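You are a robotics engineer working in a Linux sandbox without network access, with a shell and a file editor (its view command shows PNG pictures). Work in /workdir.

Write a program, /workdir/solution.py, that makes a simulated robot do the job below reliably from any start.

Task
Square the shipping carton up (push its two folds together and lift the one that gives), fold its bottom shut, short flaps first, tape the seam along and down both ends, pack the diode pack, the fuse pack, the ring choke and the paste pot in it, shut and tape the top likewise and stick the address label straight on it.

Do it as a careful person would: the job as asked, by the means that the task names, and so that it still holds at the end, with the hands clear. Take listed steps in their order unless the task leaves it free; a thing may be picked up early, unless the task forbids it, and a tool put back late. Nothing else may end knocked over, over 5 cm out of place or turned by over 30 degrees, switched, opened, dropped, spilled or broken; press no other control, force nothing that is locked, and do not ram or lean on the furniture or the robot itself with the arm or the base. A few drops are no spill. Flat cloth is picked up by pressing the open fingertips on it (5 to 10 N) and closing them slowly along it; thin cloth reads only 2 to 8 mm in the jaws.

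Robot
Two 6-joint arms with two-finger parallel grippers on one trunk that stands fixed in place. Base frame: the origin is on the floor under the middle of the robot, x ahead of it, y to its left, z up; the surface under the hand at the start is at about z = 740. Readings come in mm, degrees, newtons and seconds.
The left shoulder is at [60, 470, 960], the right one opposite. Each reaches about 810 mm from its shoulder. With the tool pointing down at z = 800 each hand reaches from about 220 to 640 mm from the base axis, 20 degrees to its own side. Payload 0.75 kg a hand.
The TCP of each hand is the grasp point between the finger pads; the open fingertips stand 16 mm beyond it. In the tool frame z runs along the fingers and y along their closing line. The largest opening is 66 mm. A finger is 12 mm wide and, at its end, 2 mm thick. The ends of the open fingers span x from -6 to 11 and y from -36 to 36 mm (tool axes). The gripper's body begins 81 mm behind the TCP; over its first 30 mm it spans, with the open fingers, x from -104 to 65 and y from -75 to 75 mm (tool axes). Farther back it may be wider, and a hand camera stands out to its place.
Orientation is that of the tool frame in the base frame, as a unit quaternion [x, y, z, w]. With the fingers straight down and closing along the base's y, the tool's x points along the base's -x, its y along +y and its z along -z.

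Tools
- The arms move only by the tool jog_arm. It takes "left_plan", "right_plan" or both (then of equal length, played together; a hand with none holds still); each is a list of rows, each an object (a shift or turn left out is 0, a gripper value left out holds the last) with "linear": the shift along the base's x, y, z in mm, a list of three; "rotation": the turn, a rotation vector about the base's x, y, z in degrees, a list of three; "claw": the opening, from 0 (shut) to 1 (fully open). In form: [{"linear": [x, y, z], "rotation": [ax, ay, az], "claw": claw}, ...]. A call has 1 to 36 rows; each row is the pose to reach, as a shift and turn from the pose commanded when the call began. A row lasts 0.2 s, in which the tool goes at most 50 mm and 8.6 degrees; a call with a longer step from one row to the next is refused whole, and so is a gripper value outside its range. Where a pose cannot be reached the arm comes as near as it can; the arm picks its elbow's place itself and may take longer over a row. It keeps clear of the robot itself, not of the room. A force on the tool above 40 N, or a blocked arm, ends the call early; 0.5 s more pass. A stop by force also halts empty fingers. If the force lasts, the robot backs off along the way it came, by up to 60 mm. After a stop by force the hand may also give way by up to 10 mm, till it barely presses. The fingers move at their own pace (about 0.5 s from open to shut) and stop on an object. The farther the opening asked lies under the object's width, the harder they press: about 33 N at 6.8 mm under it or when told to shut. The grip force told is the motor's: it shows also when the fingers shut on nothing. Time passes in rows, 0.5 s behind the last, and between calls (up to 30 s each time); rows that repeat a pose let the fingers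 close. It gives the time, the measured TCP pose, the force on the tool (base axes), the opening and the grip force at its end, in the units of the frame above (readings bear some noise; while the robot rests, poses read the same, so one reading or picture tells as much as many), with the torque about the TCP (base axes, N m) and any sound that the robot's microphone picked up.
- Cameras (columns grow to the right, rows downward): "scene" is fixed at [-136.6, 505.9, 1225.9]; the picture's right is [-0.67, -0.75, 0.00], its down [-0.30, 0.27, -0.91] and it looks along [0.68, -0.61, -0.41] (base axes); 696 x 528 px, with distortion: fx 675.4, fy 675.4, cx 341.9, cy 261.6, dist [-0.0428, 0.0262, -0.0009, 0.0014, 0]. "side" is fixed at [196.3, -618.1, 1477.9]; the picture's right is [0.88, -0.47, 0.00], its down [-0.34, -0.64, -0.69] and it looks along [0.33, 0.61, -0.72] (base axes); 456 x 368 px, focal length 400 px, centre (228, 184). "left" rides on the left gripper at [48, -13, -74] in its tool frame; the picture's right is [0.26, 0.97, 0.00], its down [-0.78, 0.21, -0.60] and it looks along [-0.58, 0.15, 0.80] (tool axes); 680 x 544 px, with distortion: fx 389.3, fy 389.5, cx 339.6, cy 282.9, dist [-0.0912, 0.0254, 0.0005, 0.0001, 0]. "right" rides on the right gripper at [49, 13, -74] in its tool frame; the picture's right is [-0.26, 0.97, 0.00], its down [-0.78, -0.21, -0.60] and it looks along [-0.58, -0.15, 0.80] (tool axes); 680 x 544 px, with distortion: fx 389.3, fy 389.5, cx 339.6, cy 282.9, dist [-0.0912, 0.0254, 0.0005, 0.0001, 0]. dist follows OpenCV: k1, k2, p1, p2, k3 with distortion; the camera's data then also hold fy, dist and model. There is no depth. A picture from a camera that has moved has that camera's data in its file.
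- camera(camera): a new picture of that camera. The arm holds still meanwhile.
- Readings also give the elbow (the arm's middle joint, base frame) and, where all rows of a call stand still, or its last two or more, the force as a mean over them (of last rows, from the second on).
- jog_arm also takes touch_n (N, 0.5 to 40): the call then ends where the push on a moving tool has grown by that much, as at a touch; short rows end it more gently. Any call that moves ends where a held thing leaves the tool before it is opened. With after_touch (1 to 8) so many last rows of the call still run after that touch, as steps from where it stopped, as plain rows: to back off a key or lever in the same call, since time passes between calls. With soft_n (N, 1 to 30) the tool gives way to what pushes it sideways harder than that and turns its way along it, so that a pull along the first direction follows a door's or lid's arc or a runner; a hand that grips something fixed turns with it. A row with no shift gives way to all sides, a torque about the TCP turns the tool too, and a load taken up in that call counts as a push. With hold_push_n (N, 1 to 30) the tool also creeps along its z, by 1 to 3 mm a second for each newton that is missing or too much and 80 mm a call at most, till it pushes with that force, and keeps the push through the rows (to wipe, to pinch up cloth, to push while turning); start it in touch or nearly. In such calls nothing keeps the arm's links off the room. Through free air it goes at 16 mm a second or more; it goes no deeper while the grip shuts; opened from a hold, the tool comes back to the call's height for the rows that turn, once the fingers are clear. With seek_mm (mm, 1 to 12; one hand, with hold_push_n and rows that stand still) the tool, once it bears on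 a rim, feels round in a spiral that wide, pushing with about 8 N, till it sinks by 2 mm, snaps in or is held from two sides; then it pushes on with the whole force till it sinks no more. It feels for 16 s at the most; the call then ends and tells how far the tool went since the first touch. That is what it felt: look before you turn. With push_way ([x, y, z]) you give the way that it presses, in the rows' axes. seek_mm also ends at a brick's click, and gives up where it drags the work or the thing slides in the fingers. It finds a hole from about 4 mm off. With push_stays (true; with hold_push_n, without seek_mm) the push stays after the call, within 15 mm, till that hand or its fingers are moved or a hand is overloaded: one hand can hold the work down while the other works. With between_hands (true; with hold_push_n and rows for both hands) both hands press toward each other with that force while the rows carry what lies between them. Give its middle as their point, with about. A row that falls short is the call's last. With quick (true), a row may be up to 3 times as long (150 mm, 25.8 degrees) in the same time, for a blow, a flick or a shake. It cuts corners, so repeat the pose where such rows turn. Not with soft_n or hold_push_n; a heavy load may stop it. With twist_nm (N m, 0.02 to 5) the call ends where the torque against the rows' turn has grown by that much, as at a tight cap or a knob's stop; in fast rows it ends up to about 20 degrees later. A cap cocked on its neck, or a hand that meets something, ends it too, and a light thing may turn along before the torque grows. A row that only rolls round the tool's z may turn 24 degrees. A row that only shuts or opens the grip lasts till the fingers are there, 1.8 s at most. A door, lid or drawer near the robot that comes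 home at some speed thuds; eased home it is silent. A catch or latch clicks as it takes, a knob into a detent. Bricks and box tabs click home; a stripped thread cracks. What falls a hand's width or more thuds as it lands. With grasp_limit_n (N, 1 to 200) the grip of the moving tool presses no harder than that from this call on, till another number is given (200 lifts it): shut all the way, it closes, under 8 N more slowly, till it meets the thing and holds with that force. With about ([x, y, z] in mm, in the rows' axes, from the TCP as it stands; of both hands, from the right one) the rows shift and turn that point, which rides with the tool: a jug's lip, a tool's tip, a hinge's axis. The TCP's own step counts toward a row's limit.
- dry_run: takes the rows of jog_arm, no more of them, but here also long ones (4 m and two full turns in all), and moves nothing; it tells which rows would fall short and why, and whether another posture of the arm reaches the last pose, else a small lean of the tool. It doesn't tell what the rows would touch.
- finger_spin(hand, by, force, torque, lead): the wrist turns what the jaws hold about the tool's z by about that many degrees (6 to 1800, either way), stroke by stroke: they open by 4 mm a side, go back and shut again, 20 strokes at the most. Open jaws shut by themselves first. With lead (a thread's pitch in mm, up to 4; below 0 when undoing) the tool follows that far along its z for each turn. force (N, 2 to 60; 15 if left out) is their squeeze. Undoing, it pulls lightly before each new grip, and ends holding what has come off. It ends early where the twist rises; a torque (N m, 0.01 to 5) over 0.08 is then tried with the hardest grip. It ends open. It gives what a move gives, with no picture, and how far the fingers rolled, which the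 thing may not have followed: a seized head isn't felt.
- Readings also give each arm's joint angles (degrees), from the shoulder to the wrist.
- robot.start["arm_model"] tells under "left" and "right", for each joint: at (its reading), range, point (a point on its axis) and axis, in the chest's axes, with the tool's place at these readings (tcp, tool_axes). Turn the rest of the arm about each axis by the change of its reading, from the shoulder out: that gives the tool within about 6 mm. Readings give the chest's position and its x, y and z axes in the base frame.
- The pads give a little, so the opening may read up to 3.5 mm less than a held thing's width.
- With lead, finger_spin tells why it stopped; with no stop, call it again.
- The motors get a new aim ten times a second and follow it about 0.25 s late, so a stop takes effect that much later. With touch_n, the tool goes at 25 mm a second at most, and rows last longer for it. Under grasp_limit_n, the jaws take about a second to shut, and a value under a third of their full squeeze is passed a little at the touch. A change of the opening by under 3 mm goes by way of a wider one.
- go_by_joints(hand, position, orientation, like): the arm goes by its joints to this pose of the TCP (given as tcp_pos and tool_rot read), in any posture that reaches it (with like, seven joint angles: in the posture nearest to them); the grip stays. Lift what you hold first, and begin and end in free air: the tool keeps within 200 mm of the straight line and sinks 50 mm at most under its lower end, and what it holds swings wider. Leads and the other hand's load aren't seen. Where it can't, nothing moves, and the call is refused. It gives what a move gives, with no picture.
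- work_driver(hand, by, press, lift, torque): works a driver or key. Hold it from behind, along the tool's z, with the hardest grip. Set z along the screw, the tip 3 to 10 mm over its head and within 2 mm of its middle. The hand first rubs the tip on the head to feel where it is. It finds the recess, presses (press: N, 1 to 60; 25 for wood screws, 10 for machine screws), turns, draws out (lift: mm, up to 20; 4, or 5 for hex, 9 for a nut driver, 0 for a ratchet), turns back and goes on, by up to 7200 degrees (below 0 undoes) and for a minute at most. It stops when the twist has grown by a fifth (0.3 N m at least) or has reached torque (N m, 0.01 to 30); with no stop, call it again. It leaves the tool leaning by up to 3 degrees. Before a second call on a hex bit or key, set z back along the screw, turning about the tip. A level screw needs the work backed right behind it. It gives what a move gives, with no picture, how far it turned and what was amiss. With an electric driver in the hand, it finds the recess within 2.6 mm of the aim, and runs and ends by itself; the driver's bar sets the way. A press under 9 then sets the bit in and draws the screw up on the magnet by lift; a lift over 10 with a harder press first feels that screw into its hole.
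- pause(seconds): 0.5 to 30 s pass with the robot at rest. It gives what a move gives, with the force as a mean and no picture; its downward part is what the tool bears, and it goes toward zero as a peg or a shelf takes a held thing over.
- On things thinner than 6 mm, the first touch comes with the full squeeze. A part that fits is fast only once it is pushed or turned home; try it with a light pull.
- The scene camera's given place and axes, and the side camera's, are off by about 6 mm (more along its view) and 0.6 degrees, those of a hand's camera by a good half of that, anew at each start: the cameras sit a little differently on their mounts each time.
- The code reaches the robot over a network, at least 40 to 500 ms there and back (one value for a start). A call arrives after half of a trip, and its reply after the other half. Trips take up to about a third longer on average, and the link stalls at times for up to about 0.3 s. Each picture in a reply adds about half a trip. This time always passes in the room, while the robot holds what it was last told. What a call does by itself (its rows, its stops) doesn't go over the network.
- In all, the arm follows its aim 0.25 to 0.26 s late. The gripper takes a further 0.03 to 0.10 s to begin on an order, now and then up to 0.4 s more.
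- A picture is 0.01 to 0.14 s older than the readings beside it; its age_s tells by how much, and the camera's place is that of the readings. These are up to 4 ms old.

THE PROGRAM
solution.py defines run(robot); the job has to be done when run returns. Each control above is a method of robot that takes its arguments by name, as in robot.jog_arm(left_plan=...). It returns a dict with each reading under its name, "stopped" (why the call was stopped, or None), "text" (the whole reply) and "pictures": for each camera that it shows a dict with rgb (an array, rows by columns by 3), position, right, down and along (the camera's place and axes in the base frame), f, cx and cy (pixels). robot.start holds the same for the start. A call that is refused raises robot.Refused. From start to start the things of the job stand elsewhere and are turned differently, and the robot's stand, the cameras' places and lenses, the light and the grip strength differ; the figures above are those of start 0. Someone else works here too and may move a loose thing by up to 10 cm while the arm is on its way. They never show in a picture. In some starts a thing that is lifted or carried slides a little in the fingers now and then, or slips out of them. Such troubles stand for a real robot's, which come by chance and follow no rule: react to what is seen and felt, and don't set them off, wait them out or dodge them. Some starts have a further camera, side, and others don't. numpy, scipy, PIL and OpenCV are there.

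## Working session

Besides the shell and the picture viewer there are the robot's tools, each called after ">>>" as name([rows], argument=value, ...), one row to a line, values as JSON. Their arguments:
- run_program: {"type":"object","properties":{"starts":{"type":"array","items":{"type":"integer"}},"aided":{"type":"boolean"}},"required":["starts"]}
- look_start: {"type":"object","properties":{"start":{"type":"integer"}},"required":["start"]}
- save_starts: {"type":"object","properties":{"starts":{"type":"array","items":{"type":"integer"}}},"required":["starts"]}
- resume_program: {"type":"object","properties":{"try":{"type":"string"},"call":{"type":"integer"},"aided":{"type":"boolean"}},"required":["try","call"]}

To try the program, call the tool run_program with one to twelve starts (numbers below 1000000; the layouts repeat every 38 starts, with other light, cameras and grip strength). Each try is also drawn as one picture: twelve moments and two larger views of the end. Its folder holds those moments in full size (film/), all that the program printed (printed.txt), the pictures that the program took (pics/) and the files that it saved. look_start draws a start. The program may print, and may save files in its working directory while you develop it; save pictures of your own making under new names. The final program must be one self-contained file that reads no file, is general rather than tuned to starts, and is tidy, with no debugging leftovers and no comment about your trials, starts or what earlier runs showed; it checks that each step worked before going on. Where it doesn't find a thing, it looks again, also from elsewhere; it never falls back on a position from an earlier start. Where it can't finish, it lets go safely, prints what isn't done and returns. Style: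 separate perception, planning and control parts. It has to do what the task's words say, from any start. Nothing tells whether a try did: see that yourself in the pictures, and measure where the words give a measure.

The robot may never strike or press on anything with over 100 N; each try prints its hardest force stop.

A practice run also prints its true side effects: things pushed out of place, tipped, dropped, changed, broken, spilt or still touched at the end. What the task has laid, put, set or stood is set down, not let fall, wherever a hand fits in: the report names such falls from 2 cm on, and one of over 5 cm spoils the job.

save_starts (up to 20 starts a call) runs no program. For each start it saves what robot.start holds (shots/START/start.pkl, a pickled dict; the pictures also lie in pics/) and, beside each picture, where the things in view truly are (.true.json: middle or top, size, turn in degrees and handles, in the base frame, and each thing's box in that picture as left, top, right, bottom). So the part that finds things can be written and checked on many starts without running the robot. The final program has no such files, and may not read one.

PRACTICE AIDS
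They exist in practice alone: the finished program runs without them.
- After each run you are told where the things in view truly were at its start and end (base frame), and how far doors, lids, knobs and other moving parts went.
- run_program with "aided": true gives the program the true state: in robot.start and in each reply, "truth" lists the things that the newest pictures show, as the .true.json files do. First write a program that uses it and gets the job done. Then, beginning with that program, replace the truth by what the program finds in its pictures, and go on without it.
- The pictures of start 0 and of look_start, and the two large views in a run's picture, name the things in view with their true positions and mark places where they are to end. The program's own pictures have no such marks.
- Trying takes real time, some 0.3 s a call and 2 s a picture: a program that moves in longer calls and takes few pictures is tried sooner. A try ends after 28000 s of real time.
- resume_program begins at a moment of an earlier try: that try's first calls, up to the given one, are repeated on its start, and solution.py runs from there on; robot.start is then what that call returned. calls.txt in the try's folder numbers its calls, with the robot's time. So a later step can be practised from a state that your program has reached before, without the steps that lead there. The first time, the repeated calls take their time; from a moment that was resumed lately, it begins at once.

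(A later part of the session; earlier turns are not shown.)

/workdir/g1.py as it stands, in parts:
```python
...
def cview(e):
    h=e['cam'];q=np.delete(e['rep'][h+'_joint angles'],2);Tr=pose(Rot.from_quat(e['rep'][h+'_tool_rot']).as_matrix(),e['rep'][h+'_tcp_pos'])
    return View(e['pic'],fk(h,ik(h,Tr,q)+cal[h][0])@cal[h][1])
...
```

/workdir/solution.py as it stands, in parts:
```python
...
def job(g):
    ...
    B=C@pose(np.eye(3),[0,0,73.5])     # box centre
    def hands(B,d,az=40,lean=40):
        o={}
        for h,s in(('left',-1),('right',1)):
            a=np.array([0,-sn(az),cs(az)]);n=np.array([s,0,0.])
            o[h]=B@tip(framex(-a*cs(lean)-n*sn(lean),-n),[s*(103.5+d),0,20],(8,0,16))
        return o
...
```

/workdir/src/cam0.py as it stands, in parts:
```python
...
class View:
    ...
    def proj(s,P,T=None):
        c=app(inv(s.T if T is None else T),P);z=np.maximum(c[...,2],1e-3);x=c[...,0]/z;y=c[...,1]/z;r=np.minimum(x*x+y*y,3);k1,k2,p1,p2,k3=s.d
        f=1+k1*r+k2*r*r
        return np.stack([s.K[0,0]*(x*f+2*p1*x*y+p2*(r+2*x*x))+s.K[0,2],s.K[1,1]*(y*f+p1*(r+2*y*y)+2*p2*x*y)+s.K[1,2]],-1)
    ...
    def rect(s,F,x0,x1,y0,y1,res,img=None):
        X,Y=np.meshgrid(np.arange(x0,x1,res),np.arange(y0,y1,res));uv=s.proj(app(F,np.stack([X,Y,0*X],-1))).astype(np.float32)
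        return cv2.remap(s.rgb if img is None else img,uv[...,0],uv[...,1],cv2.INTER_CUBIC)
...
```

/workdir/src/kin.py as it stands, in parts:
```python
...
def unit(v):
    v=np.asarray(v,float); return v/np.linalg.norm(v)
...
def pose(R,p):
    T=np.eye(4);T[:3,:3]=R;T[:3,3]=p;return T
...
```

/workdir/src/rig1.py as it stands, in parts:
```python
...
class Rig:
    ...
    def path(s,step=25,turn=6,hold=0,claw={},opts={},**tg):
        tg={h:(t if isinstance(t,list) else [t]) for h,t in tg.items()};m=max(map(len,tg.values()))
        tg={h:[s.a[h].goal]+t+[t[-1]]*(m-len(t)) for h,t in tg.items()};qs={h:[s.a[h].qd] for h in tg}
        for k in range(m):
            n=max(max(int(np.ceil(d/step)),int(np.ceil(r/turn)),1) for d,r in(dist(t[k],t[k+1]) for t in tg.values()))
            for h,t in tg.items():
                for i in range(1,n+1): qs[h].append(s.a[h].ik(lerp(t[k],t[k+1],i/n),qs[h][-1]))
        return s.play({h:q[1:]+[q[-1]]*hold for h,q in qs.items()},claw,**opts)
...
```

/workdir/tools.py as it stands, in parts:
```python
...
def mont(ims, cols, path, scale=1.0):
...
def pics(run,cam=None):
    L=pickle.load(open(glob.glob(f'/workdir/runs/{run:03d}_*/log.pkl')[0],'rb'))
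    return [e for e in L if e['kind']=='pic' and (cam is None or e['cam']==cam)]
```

```bash
cd /workdir; cat dry.py show.py tools.py src/cam0.py; ls runs; ls shots/0 shots/0/pics; cat shots/0/pics/*scene*.true.json | head -c 3000
```

```text
import solution; solution.run(None)
import sys,os
from tools import *
d=sorted(glob.glob('/workdir/runs/*'))[-1] if len(sys.argv)<2 or sys.argv[1]=='-' else glob.glob(f'/workdir/runs/{int(sys.argv[1]):03d}_*')[0]
print(d);print(open(d+'/out.txt').read())
L=[e for e in pickle.load(open(d+'/log.pkl','rb')) if e['kind']=='pic']
sc=float(sys.argv[2]) if len(sys.argv)>2 else .7
ims=[]
for e in L:
    i=cv2.resize(e['pic']['rgb'],(int(696*sc),int(544*sc)),interpolation=cv2.INTER_AREA);cv2.putText(i,f"{e['n']} {e['tag']}",(4,16),0,.55,(255,255,0),2);ims.append(i)
if ims: mont(ims,max(1,int(2000/(696*sc))),'/workdir/tmp/a.png')
import numpy as np, cv2, pickle, json, glob
from PIL import Image
def mont(ims, cols, path, scale=1.0):
    ims=[np.array(Image.open(i).convert('RGB')) if isinstance(i,str) else i for i in ims]
    ims=[cv2.resize(i,None,fx=scale,fy=scale,interpolation=cv2.INTER_AREA if scale<1 else cv2.INTER_CUBIC) if scale!=1 else i for i in ims]
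    h=max(i.shape[0] for i in ims); w=max(i.shape[1] for i in ims)
    rows=(len(ims)+cols-1)//cols
    o=np.zeros((rows*h,cols*w,3),np.uint8)
    for k,i in enumerate(ims):
        r,c=divmod(k,cols); o[r*h:r*h+i.shape[0],c*w:c*w+i.shape[1]]=i
    Image.fromarray(o).save(path)
def crop(p,box,s):
    i=np.array(Image.open(p).convert('RGB')) if isinstance(p,str) else p
    return cv2.resize(i[box[1]:box[3],box[0]:box[2]],None,fx=s,fy=s,interpolation=cv2.INTER_CUBIC)
def pics(run,cam=None):
    L=pickle.load(open(glob.glob(f'/workdir/runs/{run:03d}_*/log.pkl')[0],'rb'))
    return [e for e in L if e['kind']=='pic' and (cam is None or e['cam']==cam)]
from kin import *
class View:
    def __init__(s,p,T=None):
        s.rgb=p['rgb'];s.T=cam_pose(p) if T is None else T
        u,_,v=np.linalg.svd(s.T[:3,:3]);s.T=pose(u@v,s.T[:3,3])
        s.K=np.array([[p['f'],0,p['cx']],[0,p.get('fy',p['f']),p['cy']],[0,0,1.]]);s.d=np.array(p.get('dist',np.zeros(5)),float)
    def proj(s,P,T=None):
        c=app(inv(s.T if T is None else T),P);z=np.maximum(c[...,2],1e-3);x=c[...,0]/z;y=c[...,1]/z;r=np.minimum(x*x+y*y,3);k1,k2,p1,p2,k3=s.d
        f=1+k1*r+k2*r*r
        return np.stack([s.K[0,0]*(x*f+2*p1*x*y+p2*(r+2*x*x))+s.K[0,2],s.K[1,1]*(y*f+p1*(r+2*y*y)+2*p2*x*y)+s.K[1,2]],-1)
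    def ray(s,uv):
        n=cv2.undistortPointsIter(np.asarray(uv,float).reshape(-1,1,2),s.K,s.d,None,None,(3,30,1e-6))[:,0]
        d=np.c_[n,np.ones(len(n))]@s.T[:3,:3].T
        return (d/np.linalg.norm(d,axis=1)[:,None]).reshape(np.shape(uv)[:-1]+(3,))
    def hit(s,uv,z):
        d=s.ray(uv);o=s.T[:3,3];return o+d*((z-o[2])/d[...,2])[...,None]
    def rect(s,F,x0,x1,y0,y1,res,img=None):
        X,Y=np.meshgrid(np.arange(x0,x1,res),np.arange(y0,y1,res));uv=s.proj(app(F,np.stack([X,Y,0*X],-1))).astype(np.float32)
        return cv2.remap(s.rgb if img is None else img,uv[...,0],uv[...,1],cv2.INTER_CUBIC)
def tri(vs,uvs):
    A=np.zeros((3,3));b=np.zeros(3)
    for v,u in zip(vs,uvs):
        d=v.ray(u);M=np.eye(3)-np.outer(d,d);A+=M;b+=M@v.T[:3,3]
    return np.linalg.solve(A,b)
003_start0
004_start0
005_start0
006_start0
007_start0
008_start0
009_start0
010_start0
011_start0
012_start0
013_start0
014_start0
015_start0
016_start0
017_start0
018_start0
019_start0
020_start0
021_start0
022_start0
023_start0
shots/0:
pics
start.pkl

shots/0/pics:
000_left.json
000_left.png
000_left.true.json
000_right.json
000_right.png
000_right.true.json
000_scene.json
000_scene.png
000_scene.true.json
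000_side.json
000_side.png
000_side.true.json
{"time_s": 0.0, "things": [{"name": "shipping carton", "centre": [476.0, -103.0, 742.0], "size": [200.0, 91.0, 4.0], "yaw": -80.0, "tilt": 0, "foot_top_z": [740.0, 743.0], "box": [303, 316, 418, 363]}, {"name": "diode pack", "centre": [593.0, 246.0, 759.0], "size": [80.0, 45.0, 28.0], "yaw": -83.0, "tilt": 0, "foot_top_z": [745.0, 773.0], "box": [101, 340, 147, 391]}, {"name": "shipping carton inside", "top": [437.0, -110.0, 813.0], "size": [188.0, 128.0], "yaw": -80.0}, {"name": "fuse pack", "centre": [604.0, 150.0, 760.0], "size": [60.0, 40.0, 30.0], "yaw": -83.0, "tilt": 0, "foot_top_z": [745.0, 775.0], "box": [144, 315, 199, 361]}, {"name": "ring choke", "centre": [517.0, 240.0, 756.0], "size": [46.0, 46.0, 22.0], "yaw": -83.0, "tilt": 0, "foot_top_z": [745.0, 767.0], "box": [121, 376, 160, 412]}, {"name": "paste pot", "centre": [528.0, 146.0, 760.0], "size": [46.0, 46.0, 30.0], "yaw": -83.0, "tilt": 0, "foot_top_z": [745.0, 775.0], "box": [185, 339, 223, 376]}, {"name": "address label", "centre": [344.0, 214.0, 815.0], "size": [76.0, 114.0, 0.0], "yaw": -93.0, "tilt": 0, "foot_top_z": [814.0, 816.0], "box": [177, 372, 302, 456]}, {"name": "label feeder", "centre": [370.0, 213.0, 777.0], "size": [120.0, 118.0, 75.0], "yaw": -93.0, "tilt": 0, "foot_top_z": [740.0, 815.0], "box": [148, 357, 302, 507]}, {"name": "shipping carton left bottom flap", "centre": [395.0, -87.0, 748.0], "handles": [[372.0, -113.0, 749.0]], "moves": "turns", "axis": [0.17, -0.99, 0.03], "pivot": [430.0, -81.0, 748.0], "now": 0.0, "shut_open": [90.0, 0.0], "box": [354, 316, 453, 378]}, {"name": "shipping carton front bottom flap", "centre": [396.0, -117.0, 742.0], "handles": [[364.0, -90.0, 742.0]], "moves": "turns", "axis": [-0.17, 0.99, 0.0], "pivot":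 [431.0, -111.0, 742.0], "now": 0.0, "shut_open": [90.0, 0.0], "box": [358, 318, 476, 381]}, {"name": "shipping carton left wall", "centre": [471.0, -74.0, 748.0], "moves": "turns", "axis": [-0.99, -0.17, 0.0], "pivot": [483.0, -143.0, 749.0], "now": 2.0, "shut_open": [90.0, 0.0], "box": [304, 299, 412, 360]}, {"name": "shipping carton back bottom flap", "centre": [419.0, -255.0, 751.0], "handles": [[398.0, -291.0, 751.0]], "moves": "turns", "axis": [0.17, -0.99, 0.0], "pivot": [454.0, -249.0, 751.0], "now": 0.0, "shut_open": [90.0, 0.0], "box": [416, 272, 518, 331]}, {"name": "goods tray", "centre": [560.0, 200.0, 746.0], "size": [210.0, 170.0, 12.0], "yaw": -83.0, "tilt": 0, "foot_top_z": [740.0, 752.0], "box": [105, 327, 259, 444]}, {"name": "shipping carton left top flap", "centre": [548.0, -61.0, 748.0], "handles": [[574.0, -56.0, 748.0]], "moves": "turns", "axis": [-0.17, 0.99, -0.03], "pivot": [512.0, -67.0, 748.0], "now": 0.0, "shut_open": [90.0, 0.0], "box": [270, 287, 364, 338]}, {"name": "shipping carton right bottom flap", "centre": [428.0, -284.0, 744.0], "handles": [[397.0, -266.0, 743.0]], "moves": "turns", "axis": [-0.17, 0.99, -0.03], "pivot": [463.0, -278.0, 744.0], "now": -0.0, "shut_open": [90.0, 0.0], 
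```

View /workdir/start0/pics/000_scene.png

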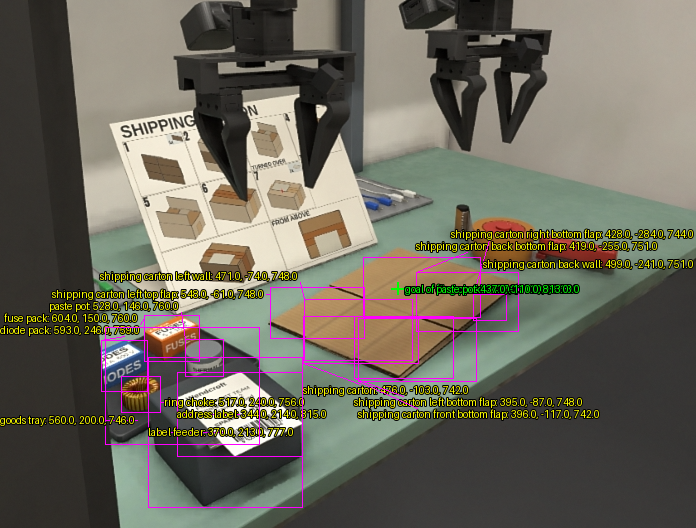

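View /workdir/start0/pics/000_side.png

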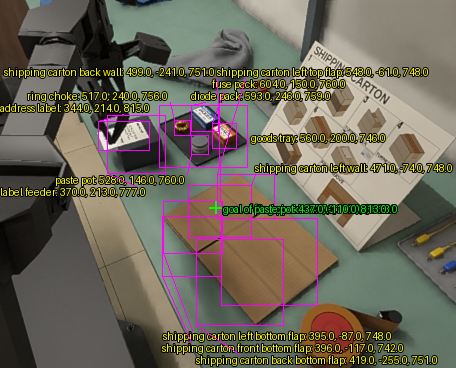

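```bash
cd /workdir; python3 -c "
import json,glob
T={}
for f in glob.glob('shots/0/pics/*.true.json'):
    for t in json.load(open(f))['things']: t.pop('box',None);T[t['name']]=t
for t in T.values(): print(t)
"; ls tmp | head -50; head -30 g2.py
```

```text
{'name': 'shipping carton', 'centre': [476.0, -103.0, 742.0], 'size': [200.0, 91.0, 4.0], 'yaw': -80.0, 'tilt': 0, 'foot_top_z': [740.0, 743.0]}
{'name': 'diode pack', 'centre': [593.0, 246.0, 759.0], 'size': [80.0, 45.0, 28.0], 'yaw': -83.0, 'tilt': 0, 'foot_top_z': [745.0, 773.0]}
{'name': 'shipping carton inside', 'top': [437.0, -110.0, 813.0], 'size': [188.0, 128.0], 'yaw': -80.0}
{'name': 'fuse pack', 'centre': [604.0, 150.0, 760.0], 'size': [60.0, 40.0, 30.0], 'yaw': -83.0, 'tilt': 0, 'foot_top_z': [745.0, 775.0]}
{'name': 'ring choke', 'centre': [517.0, 240.0, 756.0], 'size': [46.0, 46.0, 22.0], 'yaw': -83.0, 'tilt': 0, 'foot_top_z': [745.0, 767.0]}
{'name': 'paste pot', 'centre': [528.0, 146.0, 760.0], 'size': [46.0, 46.0, 30.0], 'yaw': -83.0, 'tilt': 0, 'foot_top_z': [745.0, 775.0]}
{'name': 'address label', 'centre': [344.0, 214.0, 815.0], 'size': [76.0, 114.0, 0.0], 'yaw': -93.0, 'tilt': 0, 'foot_top_z': [814.0, 816.0]}
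{'name': 'label feeder', 'centre': [370.0, 213.0, 777.0], 'size': [120.0, 118.0, 75.0], 'yaw': -93.0, 'tilt': 0, 'foot_top_z': [740.0, 815.0]}
{'name': 'shipping carton left bottom flap', 'centre': [395.0, -87.0, 748.0], 'handles': [[372.0, -113.0, 749.0]], 'moves': 'turns', 'axis': [0.17, -0.99, 0.03], 'pivot': [430.0, -81.0, 748.0], 'now': 0.0, 'shut_open': [90.0, 0.0]}
{'name': 'shipping carton front bottom flap', 'centre': [396.0, -117.0, 742.0], 'handles': [[364.0, -90.0, 742.0]], 'moves': 'turns', 'axis': [-0.17, 0.99, 0.0], 'pivot': [431.0, -111.0, 742.0], 'now': 0.0, 'shut_open': [90.0, 0.0]}
{'name': 'shipping carton left wall', 'centre': [471.0, -74.0, 748.0], 'moves': 'turns', 'axis': [-0.99, -0.17, 0.0], 'pivot': [483.0, -143.0, 749.0], 'now': 2.0, 'shut_open': [90.0, 0.0]}
{'name': 'shipping carton back bottom flap', 'centre': [419.0, -255.0, 751.0], 'handles': [[398.0, -291.0, 751.0]], 'moves': 'turns', 'axis': [0.17, -0.99, 0.0], 'pivot': [454.0, -249.0, 751.0], 'now': 0.0, 'shut_open': [90.0, 0.0]}
{'name': 'goods tray', 'centre': [560.0, 200.0, 746.0], 'size': [210.0, 170.0, 12.0], 'yaw': -83.0, 'tilt': 0, 'foot_top_z': [740.0, 752.0]}
{'name': 'shipping carton left top flap', 'centre': [548.0, -61.0, 748.0], 'handles': [[574.0, -56.0, 748.0]], 'moves': 'turns', 'axis': [-0.17, 0.99, -0.03], 'pivot': [512.0, -67.0, 748.0], 'now': 0.0, 'shut_open': [90.0, 0.0]}
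{'name': 'shipping carton right bottom flap', 'centre': [428.0, -284.0, 744.0], 'handles': [[397.0, -266.0, 743.0]], 'moves': 'turns', 'axis': [-0.17, 0.99, -0.03], 'pivot': [463.0, -278.0, 744.0], 'now': -0.0, 'shut_open': [90.0, 0.0]}
{'name': 'shipping carton back wall', 'centre': [499.0, -241.0, 751.0], 'moves': 'turns', 'axis': [-0.99, -0.17, 0.0], 'pivot': [516.0, -340.0, 749.0], 'now': 178.0, 'shut_open': [90.0, 0.0]}
a.png
b.png
ba1.pkl
ba2.pkl
cal0.pkl
hull.npy
from g1 import *
P=pics(4);V=[None,None]+[cview(e) for e in P[2:]]
ims=[]
for i in (2,14,27,48):
    F=pose(Rz(-80)@np.diag([1,-1,-1]),[476,-103,750]);ims.append(grid(V[i].rect(F,-130,270,-130,130,.6),-130,-130,.6))
F=pose(Rz(-93)@np.diag([1,-1,-1]),[344,214,815]);ims.append(grid(V[49].rect(F,-100,100,-80,80,.35),-100,-80,.35))
v=View(P[0]['pic'],cal['scene'])
ims.append(grid(v.rect(F,-100,100,-80,80,.35),-100,-80,.35))
mont(ims,3,'tmp/a.png')
```

```bash
cd /workdir; cat g1.py; sed -n 1,40p ba3.py; python3 -c "
from tools import *
P=pics(4)
print([(i,e['cam'],e.get('tag')) for i,e in enumerate(P)])"
```

```text
import sys; sys.path.insert(0,'src')
from cam0 import *; from tools import *
cal=pickle.load(open('tmp/cal0.pkl','rb'))
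def cview(e):
    h=e['cam'];q=np.delete(e['rep'][h+'_joint angles'],2);Tr=pose(Rot.from_quat(e['rep'][h+'_tool_rot']).as_matrix(),e['rep'][h+'_tcp_pos'])
    return View(e['pic'],fk(h,ik(h,Tr,q)+cal[h][0])@cal[h][1])
def grid(im,x0,y0,res,st=10):
    im=im.copy()
    for x in range(int(np.ceil(x0/st))*st,int(x0+im.shape[1]*res),st):
        u=int(round((x-x0)/res));im[:,u]=im[:,u]*.7+(70 if x%(5*st) else 0)
        if x%(2*st)==0:cv2.putText(im,str(x),(u-10,12),0,.4,(255,255,0))
    for y in range(int(np.ceil(y0/st))*st,int(y0+im.shape[0]*res),st):
        u=int(round((y-y0)/res));im[u]=im[u]*.7+(70 if y%(5*st) else 0)
        if y%(2*st)==0:cv2.putText(im,str(y),(0,u+4),0,.4,(255,255,0))
    return im
if __name__=='__main__':
    P=pics(4);V=[cview(e) for e in P[-5:]]
    print('knob',tri([V[0],V[4]],[(251,104),(1149-680,895-544)]))
    print('roller',tri([V[0],V[3],V[4]],[(297,436),(259,819-544),(1139-680,1047-544)]))
    print('blade tip',tri([V[0],V[1],V[2],V[4]],[(334,382),(1126-680,260),(1815-1360,283),(1163-680,1021-544)]))
    ims=[]
    for v,z in((V[4],795),(V[4],783),(V[4],742),(V[0],795)):
        F=pose(Rz(15)@np.diag([1,-1,-1]),[466,-466,z]);ims.append(grid(v.rect(F,-170,170,-80,80,.35),-170,-80,.35))
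    mont(ims,2,'tmp/a.png')
import sys; sys.path.insert(0,'src')
from cam0 import *
from scipy.optimize import least_squares
np.set_printoptions(precision=2)
D=pickle.load(open('tmp/ba2.pkl','rb'))
def grav(h,q):
    T,P,A=chain(h,q)
    pts=[(P[1]+P[2])/2,(P[2]+P[3])/2,P[3]+T[:3,2]*70];m=[.8,.9,.8];first=[2,3,6]
    t=np.zeros(6)
    for p,mm,n in zip(pts,m,first):
        for j in range(n): t[j]+=A[j]@np.cross(p-P[j],[0,0,-9.81*mm])/1000
    return t
c0=np.array([740,-110,880.])
for mode in ('off','off+g','off+g+base','off+g+base+gain','off+g+base+F'):
  def model(x,h,q,Tr,C,rep):
    p=x[7:].reshape(2,-1)[0 if h=='left' else 1]
    qr=ik(h,Tr,q);dq=p[:6].copy()
    if '+g' in mode: dq=dq+p[12:18]*grav(h,q)
    if 'gain' in mode: dq=dq+p[24:30]*q/100
    if 'F' in mode: dq=dq+p[24:30]*(jac(h,q).T@np.r_[rep[h+'_ft_force'],rep[h+'_moment']])
    T=fk(h,qr+dq)@C@pose(rv(p[6:9]),p[9:12])
    if 'base' in mode: T=pose(np.eye(3),SH[h])@pose(rv(p[18:21]),p[21:24])@pose(np.eye(3),-SH[h])@T
    return T
  def f(x):
    G=pose(np.eye(3),c0)@pose(rv(x[:3]),x[3:6])@pose(np.eye(3),-c0);o=[]
    for h,q,Tr,C,Tc,rep in D:
        T=model(x,h,q,Tr,C,rep);Tm=Tc.copy();Tm[:3,3]=c0+(Tm[:3,3]-c0)*(1+x[6]/100);Tm=G@Tm
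        o.append(np.r_[T[:3,3]-Tm[:3,3],rotvec(T[:3,:3]@Tm[:3,:3].T)*7])
    return np.r_[np.ravel(o),x*.03]
  r=least_squares(f,np.zeros(7+60),loss='soft_l1');e=r.fun[:6*len(D)].reshape(-1,6)
  print(mode,'rms',np.sqrt((e**2).mean(0))/[1,1,1,7,7,7],'world',r.x[:7])
  for p in r.x[7:].reshape(2,-1): print('  off',p[:6],'cam',p[6:12],'g',p[12:18],'\n      base',p[18:24],'x',p[24:30])
[(0, 'scene', None), (1, 'side', None), (2, 'right', None), (3, 'right', None), (4, 'right', None), (5, 'right', None), (6, 'right', None), (7, 'right', None), (8, 'right', None), (9, 'right', None), (10, 'right', None), (11, 'right', None), (12, 'right', None), (13, 'right', None), (14, 'right', None), (15, 'right', None), (16, 'right', None), (17, 'right', None), (18, 'right', None), (19, 'right', None), (20, 'right', None), (21, 'right', None), (22, 'right', None), (23, 'right', None), (24, 'right', None), (25, 'right', None), (26, 'right', None), (27, 'right', None), (28, 'left', None), (29, 'left', None), (30, 'left', None), (31, 'left', None), (32, 'left', None), (33, 'left', None), (34, 'left', None), (35, 'left', None), (36, 'left', None), (37, 'left', None), (38, 'left', None), (39, 'left', None), (40, 'left', None), (41, 'left', None), (42, 'left', None), (43, 'left', None), (44, 'left', None), (45, 'left', None), (46, 'left', None), (47, 'left', None), (48, 'left', None), (49, 'left', None), (50, 'left', None), (51, 'left', None), (52, 'left', None), (53, 'left', None), (54, 'right', None), (55, 'right', None), (56, 'right', None), (57, 'right', None), (58, 'right', None)]
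```

```bash
cd /workdir; cat > tmp/c.py <<'E'
import sys; sys.path.insert(0,'/workdir')
from g1 import *
P=pics(4);V=[None,None]+[cview(e) for e in P[2:]]
up=unit([147,0,256.]);F=pose(np.column_stack([[0,-1,0],-up,np.cross([0,-1,0],-up)]),[830,105,1005])
best=[]
for i in range(2,len(V)):
    uv=V[i].proj(app(F,np.array([[0,0,0],[420,0,0],[420,297,0],[0,297,0.]])))
    ins=((uv>0)&(uv<[680,544])).all()
    best.append((ins,cv2.contourArea(uv.astype(np.float32)),i))
best.sort(reverse=True);print(best[:6])
mont([V[best[0][2]].rect(F,-10,430,-10,307,.33)],1,'tmp/a.png')
E
python3 tmp/c.py
```

```text
[(np.True_, 101440.80698779895, 26), (np.True_, 94143.63835967123, 30), (np.True_, 92986.21414094884, 27), (np.True_, 91860.31226146594, 12), (np.True_, 84041.15954006021, 6), (np.True_, 83608.3374274804, 19)]
```

View /workdir/tmp/a.png

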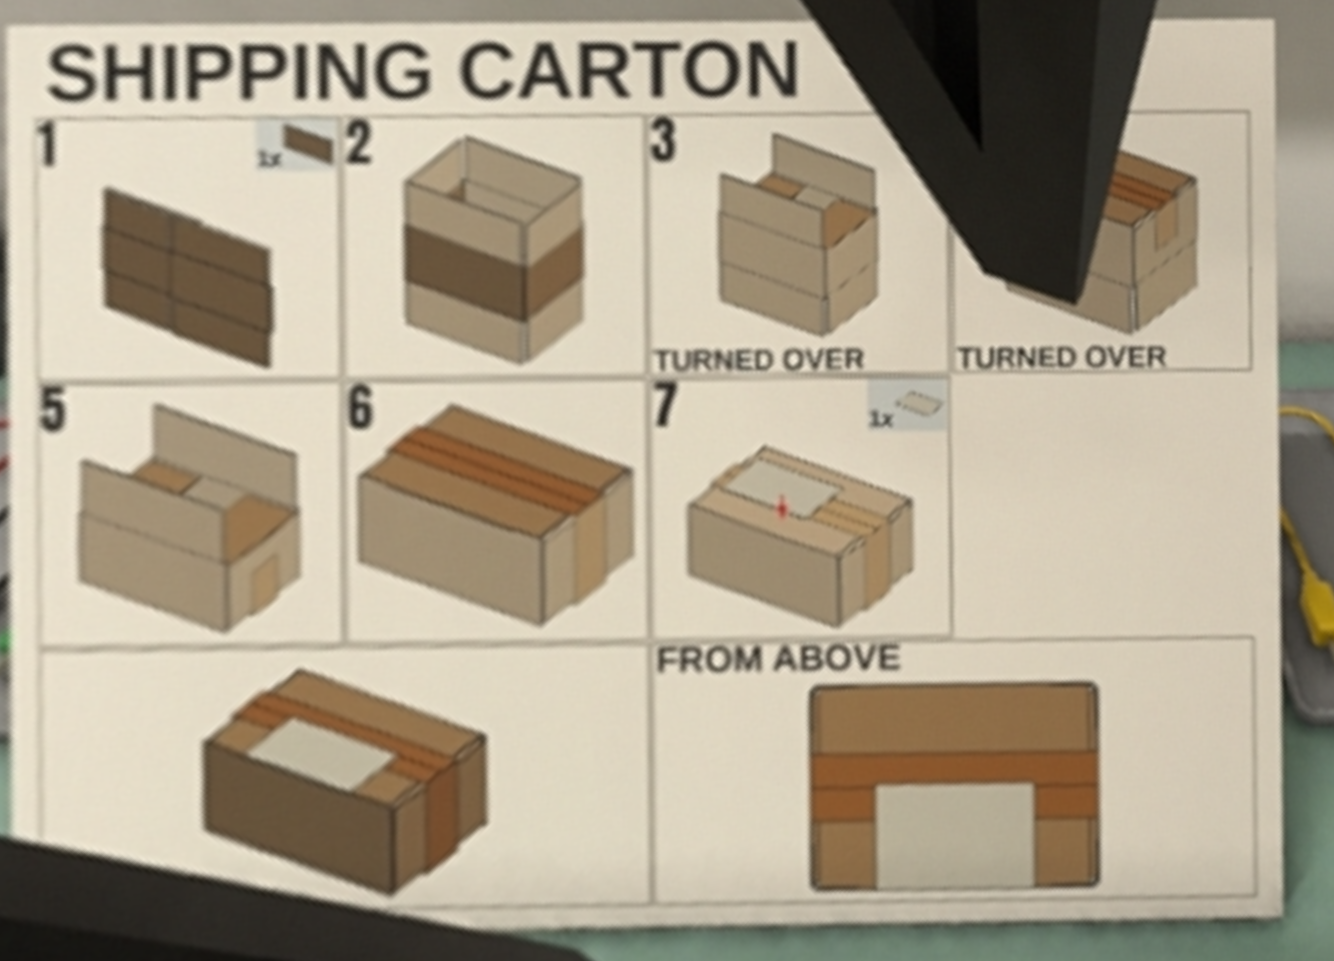

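```bash
cd /workdir; sed -i 's/az=40,lean=40/az=45,lean=60/' solution.py; python3 dry.py
```

```text
82 WARN left margin 7 q5 43 jump 3 [ 76.  63.  62. -71.  43. 107.] [ 80.  45.  64. -59.  53.  91.]
82 over [ 31.  20. 113. 123.  31.  -6.] [ 16.  26. 103.  89.  55.   7.]
82 settle 0 [array([0., 0.]), array([0., 0.])]
82 touch [ 35.  38. 109. 141.  39. -26.] [ 20.  41. 102. 102.  55. -11.]
82 squeeze [ 36.  39. 107. 142.  38. -26.] [ 21.  42. 101. 104.  54. -11.]
82 45 [33. 33. 94. 83. 43. 67.] [19. 31. 97. 70. 63. 59.]
82 90 [ 32.  48.  79.  78.  69. 108.] [16. 40. 96. 68. 82. 93.]
82 down [ 32.  49.  78.  79.  68. 106.] [16. 42. 96. 68. 81. 92.]
82 free [ 27.  46.  85.  77.  71. 102.] [10. 40. 98. 64. 84. 89.]
```

>>> resume_program(try="023_start0", call=82, aided=true)

```text
start 0: the program ran to its end; ended at 205 s after 13 calls; force stops 2, the hardest at 40 N; side effects: parcel back bottom is still touched; picture: runs/024_start0/film.png
truly, at the start (base frame, mm): shipping carton middle [476.0, -103.0, 742.0], turned -80.0 degrees; diode pack middle [593.0, 246.0, 759.0], turned -83.0 degrees; shipping carton inside top [437.0, -110.0, 813.0], turned -80.0 degrees; fuse pack middle [604.0, 150.0, 760.0], turned -83.0 degrees; ring choke middle [517.0, 240.0, 756.0], turned -83.0 degrees; paste pot middle [528.0, 146.0, 760.0], turned -83.0 degrees; address label middle [344.0, 214.0, 815.0], turned -93.0 degrees; label feeder middle [370.0, 213.0, 777.0], turned -93.0 degrees; shipping carton left bottom flap middle [395.0, -87.0, 748.0], turned to 0.0 degrees (shut 90.0, open 0.0); shipping carton front bottom flap middle [396.0, -117.0, 742.0], turned to 0.0 degrees (shut 90.0, open 0.0); shipping carton left wall middle [471.0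, -74.0, 748.0], turned to 2.0 degrees (shut 90.0, open 0.0); shipping carton back bottom flap middle [419.0, -255.0, 751.0], turned to 0.0 degrees (shut 90.0, open 0.0); goods tray middle [560.0, 200.0, 746.0], turned -83.0 degrees; shipping carton left top flap middle [548.0, -61.0, 748.0], turned to 0.0 degrees (shut 90.0, open 0.0); shipping carton right bottom flap middle [428.0, -284.0, 744.0], turned to -0.0 degrees (shut 90.0, open 0.0); shipping carton back wall middle [499.0, -241.0, 751.0], turned to 178.0 degrees (shut 90.0, open 0.0)
truly, at the end (base frame, mm): shipping carton middle [499.0, 54.0, 792.0], turned -123.0 degrees; diode pack middle [593.0, 246.0, 759.0], turned -83.0 degrees; shipping carton inside top [482.0, 99.0, 859.0], turned -123.0 degrees; fuse pack middle [609.0, 170.0, 760.0], turned -92.0 degrees; ring choke middle [517.0, 240.0, 756.0], turned -83.0 degrees; paste pot middle [556.0, 188.0, 760.0], turned -68.0 degrees; address label middle [342.0, 217.0, 815.0], turned -92.0 degrees; shipping carton back bottom flap middle [382.0, -5.0, 884.0], turned to -55.8 degrees (shut 90.0, open 0.0); shipping carton front bottom flap middle [431.0, 98.0, 792.0], turned to -2.9 degrees (shut 90.0, open 0.0); shipping carton right bottom flap middle [349.0, -33.0, 862.0], turned to -1.2 degrees (shut 90.0, open 0.0); shipping carton back wall middle [430.0, -51.0, 856.0], turned to 178.0 degrees (shut 90.0, open 0.0); shipping carton left bottom flap middle [451.0, 122.0, 788.0], turned to -0.5 degrees (shut 90.0, open 0.0); shipping carton right wall middle [413.0, -76.0, 862.0], turned to 2.0 degrees (shut 90.0, open 0.0); shipping carton right top flap middle [478.0, -119.0, 861.0], turned to 0.4 degrees (shut 90.0, open 0.0); shipping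 carton left wall middle [515.0, 79.0, 786.0], turned to 2.0 degrees (shut 90.0, open 0.0); shipping carton back top flap middle [498.0, -96.0, 854.0], turned to 0.0 degrees (shut 90.0, open 0.0)
truly, parts that move: shipping carton left bottom flap turns from 90 (shut) to 0 (open) degrees: 0 at the start, -0.8 to 0 on the way, -0.5 at the end; shipping carton front bottom flap turns from 90 (shut) to 0 (open) degrees: 0 at the start, -2.9 to 4.6 on the way, -2.9 at the end; shipping carton left wall turns from 90 (shut) to 0 (open) degrees: 2 at the start, 2 to 135 on the way, 2 at the end; shipping carton back bottom flap turns from 90 (shut) to 0 (open) degrees: 0 at the start, -64.2 to 2.2 on the way, -55.8 at the end; shipping carton left top flap turns from 90 (shut) to 0 (open) degrees: 0 at the start, 0 to 0 on the way, 0 at the end; shipping carton right bottom flap turns from 90 (shut) to 0 (open) degrees: -0 at the start, -1.2 to 0.1 on the way, -1.2 at the end; shipping carton back wall turns from 90 (shut) to 0 (open) degrees: 178 at the start, 45 to 178 on the way, 178 at the end; shipping carton right wall turns from 90 (shut) to 0 (open) degrees: 83.8 at the start, 2 to 135 on the way, 2 at the end
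```

```bash
cd /workdir; python3 show.py - .7
```

```text
/workdir/runs/024_start0
82 WARN left margin 7 q5 43 jump 3 [ 76.  63.  62. -71.  43. 107.] [ 80.  45.  65. -59.  53.  91.]
84 over | l e[ 0  0 -9] F[10 -5 -5] gap49 | r e[1 0 1] F[ 0 -1  3] gap49 fbf=0.7 lw=85.7 c[544.0, 4.0, 754.0]y-109.0t6
85 !! ['stopped in row 5 (left hand): the force on the tool passed its limit at 40 N (the readings are from after the stop); the commanded pose is now the measured one']
85 settle 0 [array([0., 0.]), array([0., 0.])]
87 !! ['stopped in row 4 (left hand): the force on the tool passed its limit at 40 N (the readings are from after the stop); the commanded pose is now the measured one']
87 touch | l e[0 0 0] F[ 4 -2  0] gap49 | r e[0 0 0] F[3 1 0] gap49 bbf=1.8 fbf=3.5 lbf=-0.6 lw=53.4 rbf=-1.2 rtf=1.4 c[572.0, 18.0, 758.0]y-124.0t4
88 squeeze | l e[15 13 14] F[-7 11 18] gap49 | r e[-1 -5 -4] F[-7 -5  4] gap49 bbf=1.8 fbf=3.2 lbf=-0.5 lw=46.1 rbf=-1.2 rtf=1.4 c[570.0, 32.0, 760.0]y-120.0t6
89 45 | l e[3 4 1] F[-7  5  3] gap50 | r e[-1 -4 -6] F[-1 -1 -6] gap49 bbf=-11.1 fbf=1.3 ftf=1.1 lbf=-0.5 lw=33.8 rbf=-1.2 rtf=1.4 c[538.0, 45.0, 783.0]y-120.0t16
91 90 | l e[3 1 5] F[-7  5  6] gap51 | r e[-3 -1 -3] F[0 0 2] gap49 bbf=-62.2 fbf=1.0 lbf=-0.5 lw=2.0 rbf=-1.2 c[511.0, 46.0, 792.0]y-118.0t23
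92 down | l e[ 1 -3  8] F[-6  5 10] gap51 | r e[-2 -1 -3] F[-7 -2  3] gap49 bbf=-64.2 fbf=1.0 lbf=-0.5 lw=2.0 rbf=-1.2 c[509.0, 45.0, 786.0]y-119.0t20
93 free | l e[-13 -24  15] F[ 13 -19   0] gap52 | r e[-2 -2 -2] F[ 9  2 -7] gap49 bbf=-56.0 fbf=-2.9 lbf=-0.5 lw=2.0 rbf=-1.2 c[498.0, 53.0, 792.0]y-123.0t23
```

View /workdir/tmp/a.png

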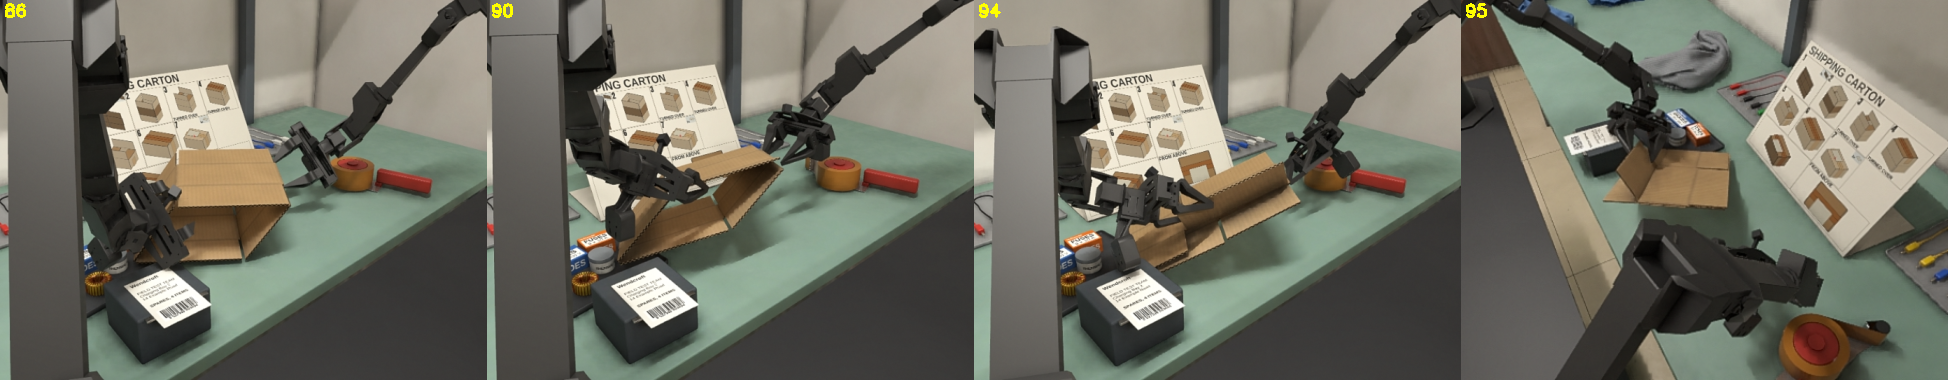

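```bash
cd /workdir; cat > tmp/lay.py <<'E'
import json,glob,numpy as np,cv2,sys
sys.path.insert(0,'/workdir');from tools import *
ims=[]
for s in range(38):
    T={}
    for f in glob.glob(f'shots/{s}/pics/*.true.json'):
        for t in json.load(open(f))['things']: T[t['name']]=t
    im=np.full((215,330,3),255,np.uint8)
    px=lambda p:(int((450-p[1])*.28),int((900-p[0])*.28))
    def box(c,sz,yaw,col,off=(0,0)):
        a=np.radians(yaw);R=np.array([[np.cos(a),-np.sin(a)],[np.sin(a),np.cos(a)]])
        P=[np.array(c[:2])+R@(np.array([i*sz[0]/2,j*sz[1]/2])+off) for i,j in((1,1),(1,-1),(-1,-1),(-1,1))]
        cv2.polylines(im,[np.array([px(p) for p in P])],True,col,1,cv2.LINE_AA)
    for x in (300,500,700): cv2.line(im,px((x,450)),px((x,-730)),(220,220,220))
    for y in (200,0,-200,-400): cv2.line(im,px((900,y)),px((140,y)),(220,220,220) if y else (150,150,150))
    for k,t in T.items():
        if k=='shipping carton': box(t['centre'],(340,232),t['yaw'],(160,90,0),(70,0))
        elif 'size' in t and 'centre' in t: box(t['centre'],t['size'],t['yaw'],(255,0,0) if 'gun' in k else (0,0,200))
    cv2.putText(im,str(s),(5,15),0,.5,(0,0,0));ims.append(im)
    if s<3: print([k for k in T if 'carton' not in k])
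mont(ims,6,'tmp/a.png')
E
python3 tmp/lay.py
```

```text
['diode pack', 'fuse pack', 'ring choke', 'paste pot', 'address label', 'label feeder', 'goods tray']
['diode pack', 'fuse pack', 'ring choke', 'paste pot', 'address label', 'label feeder', 'goods tray']
['diode pack', 'fuse pack', 'ring choke', 'paste pot', 'address label', 'label feeder']
```

View /workdir/tmp/a.png

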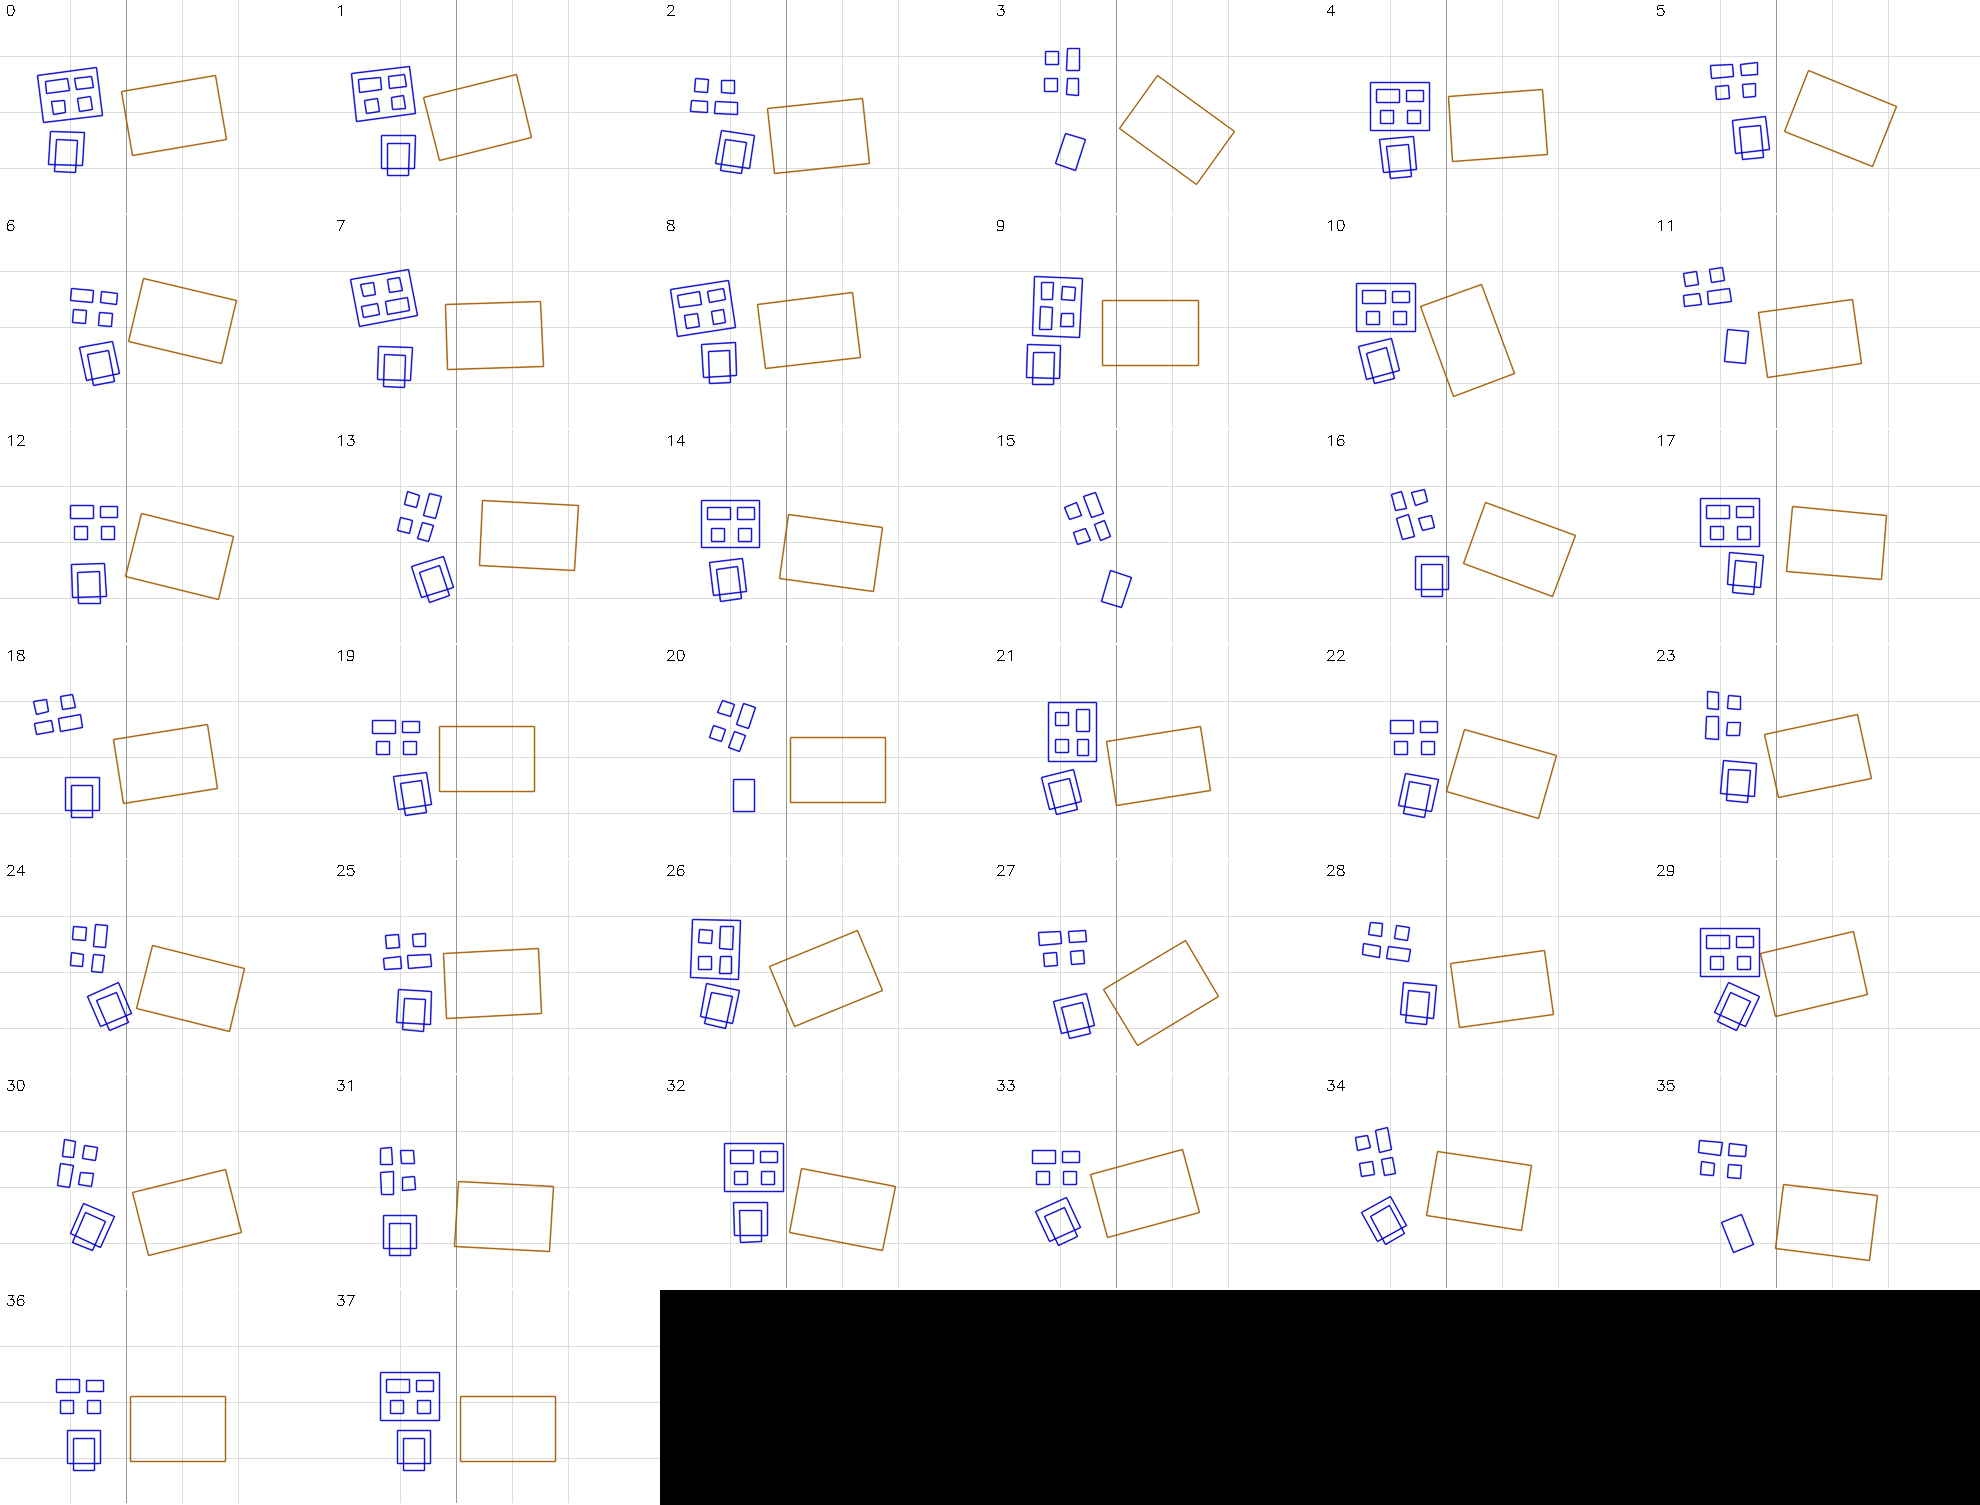

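```bash
cd /workdir; python3 -c "
from tools import *
ims=[]
for s in (1,2,3,5,9,10,11,13,16,18,24,27):
    S=pickle.load(open(f'shots/{s}/start.pkl','rb'))['pictures']
    i=cv2.resize(S['side' if 'side' in S else 'scene']['rgb'],(490,380));cv2.putText(i,str(s),(5,20),0,.7,(255,255,0),2);ims.append(i)
mont(ims,4,'tmp/a.png')"
```

```text
(no output)
```

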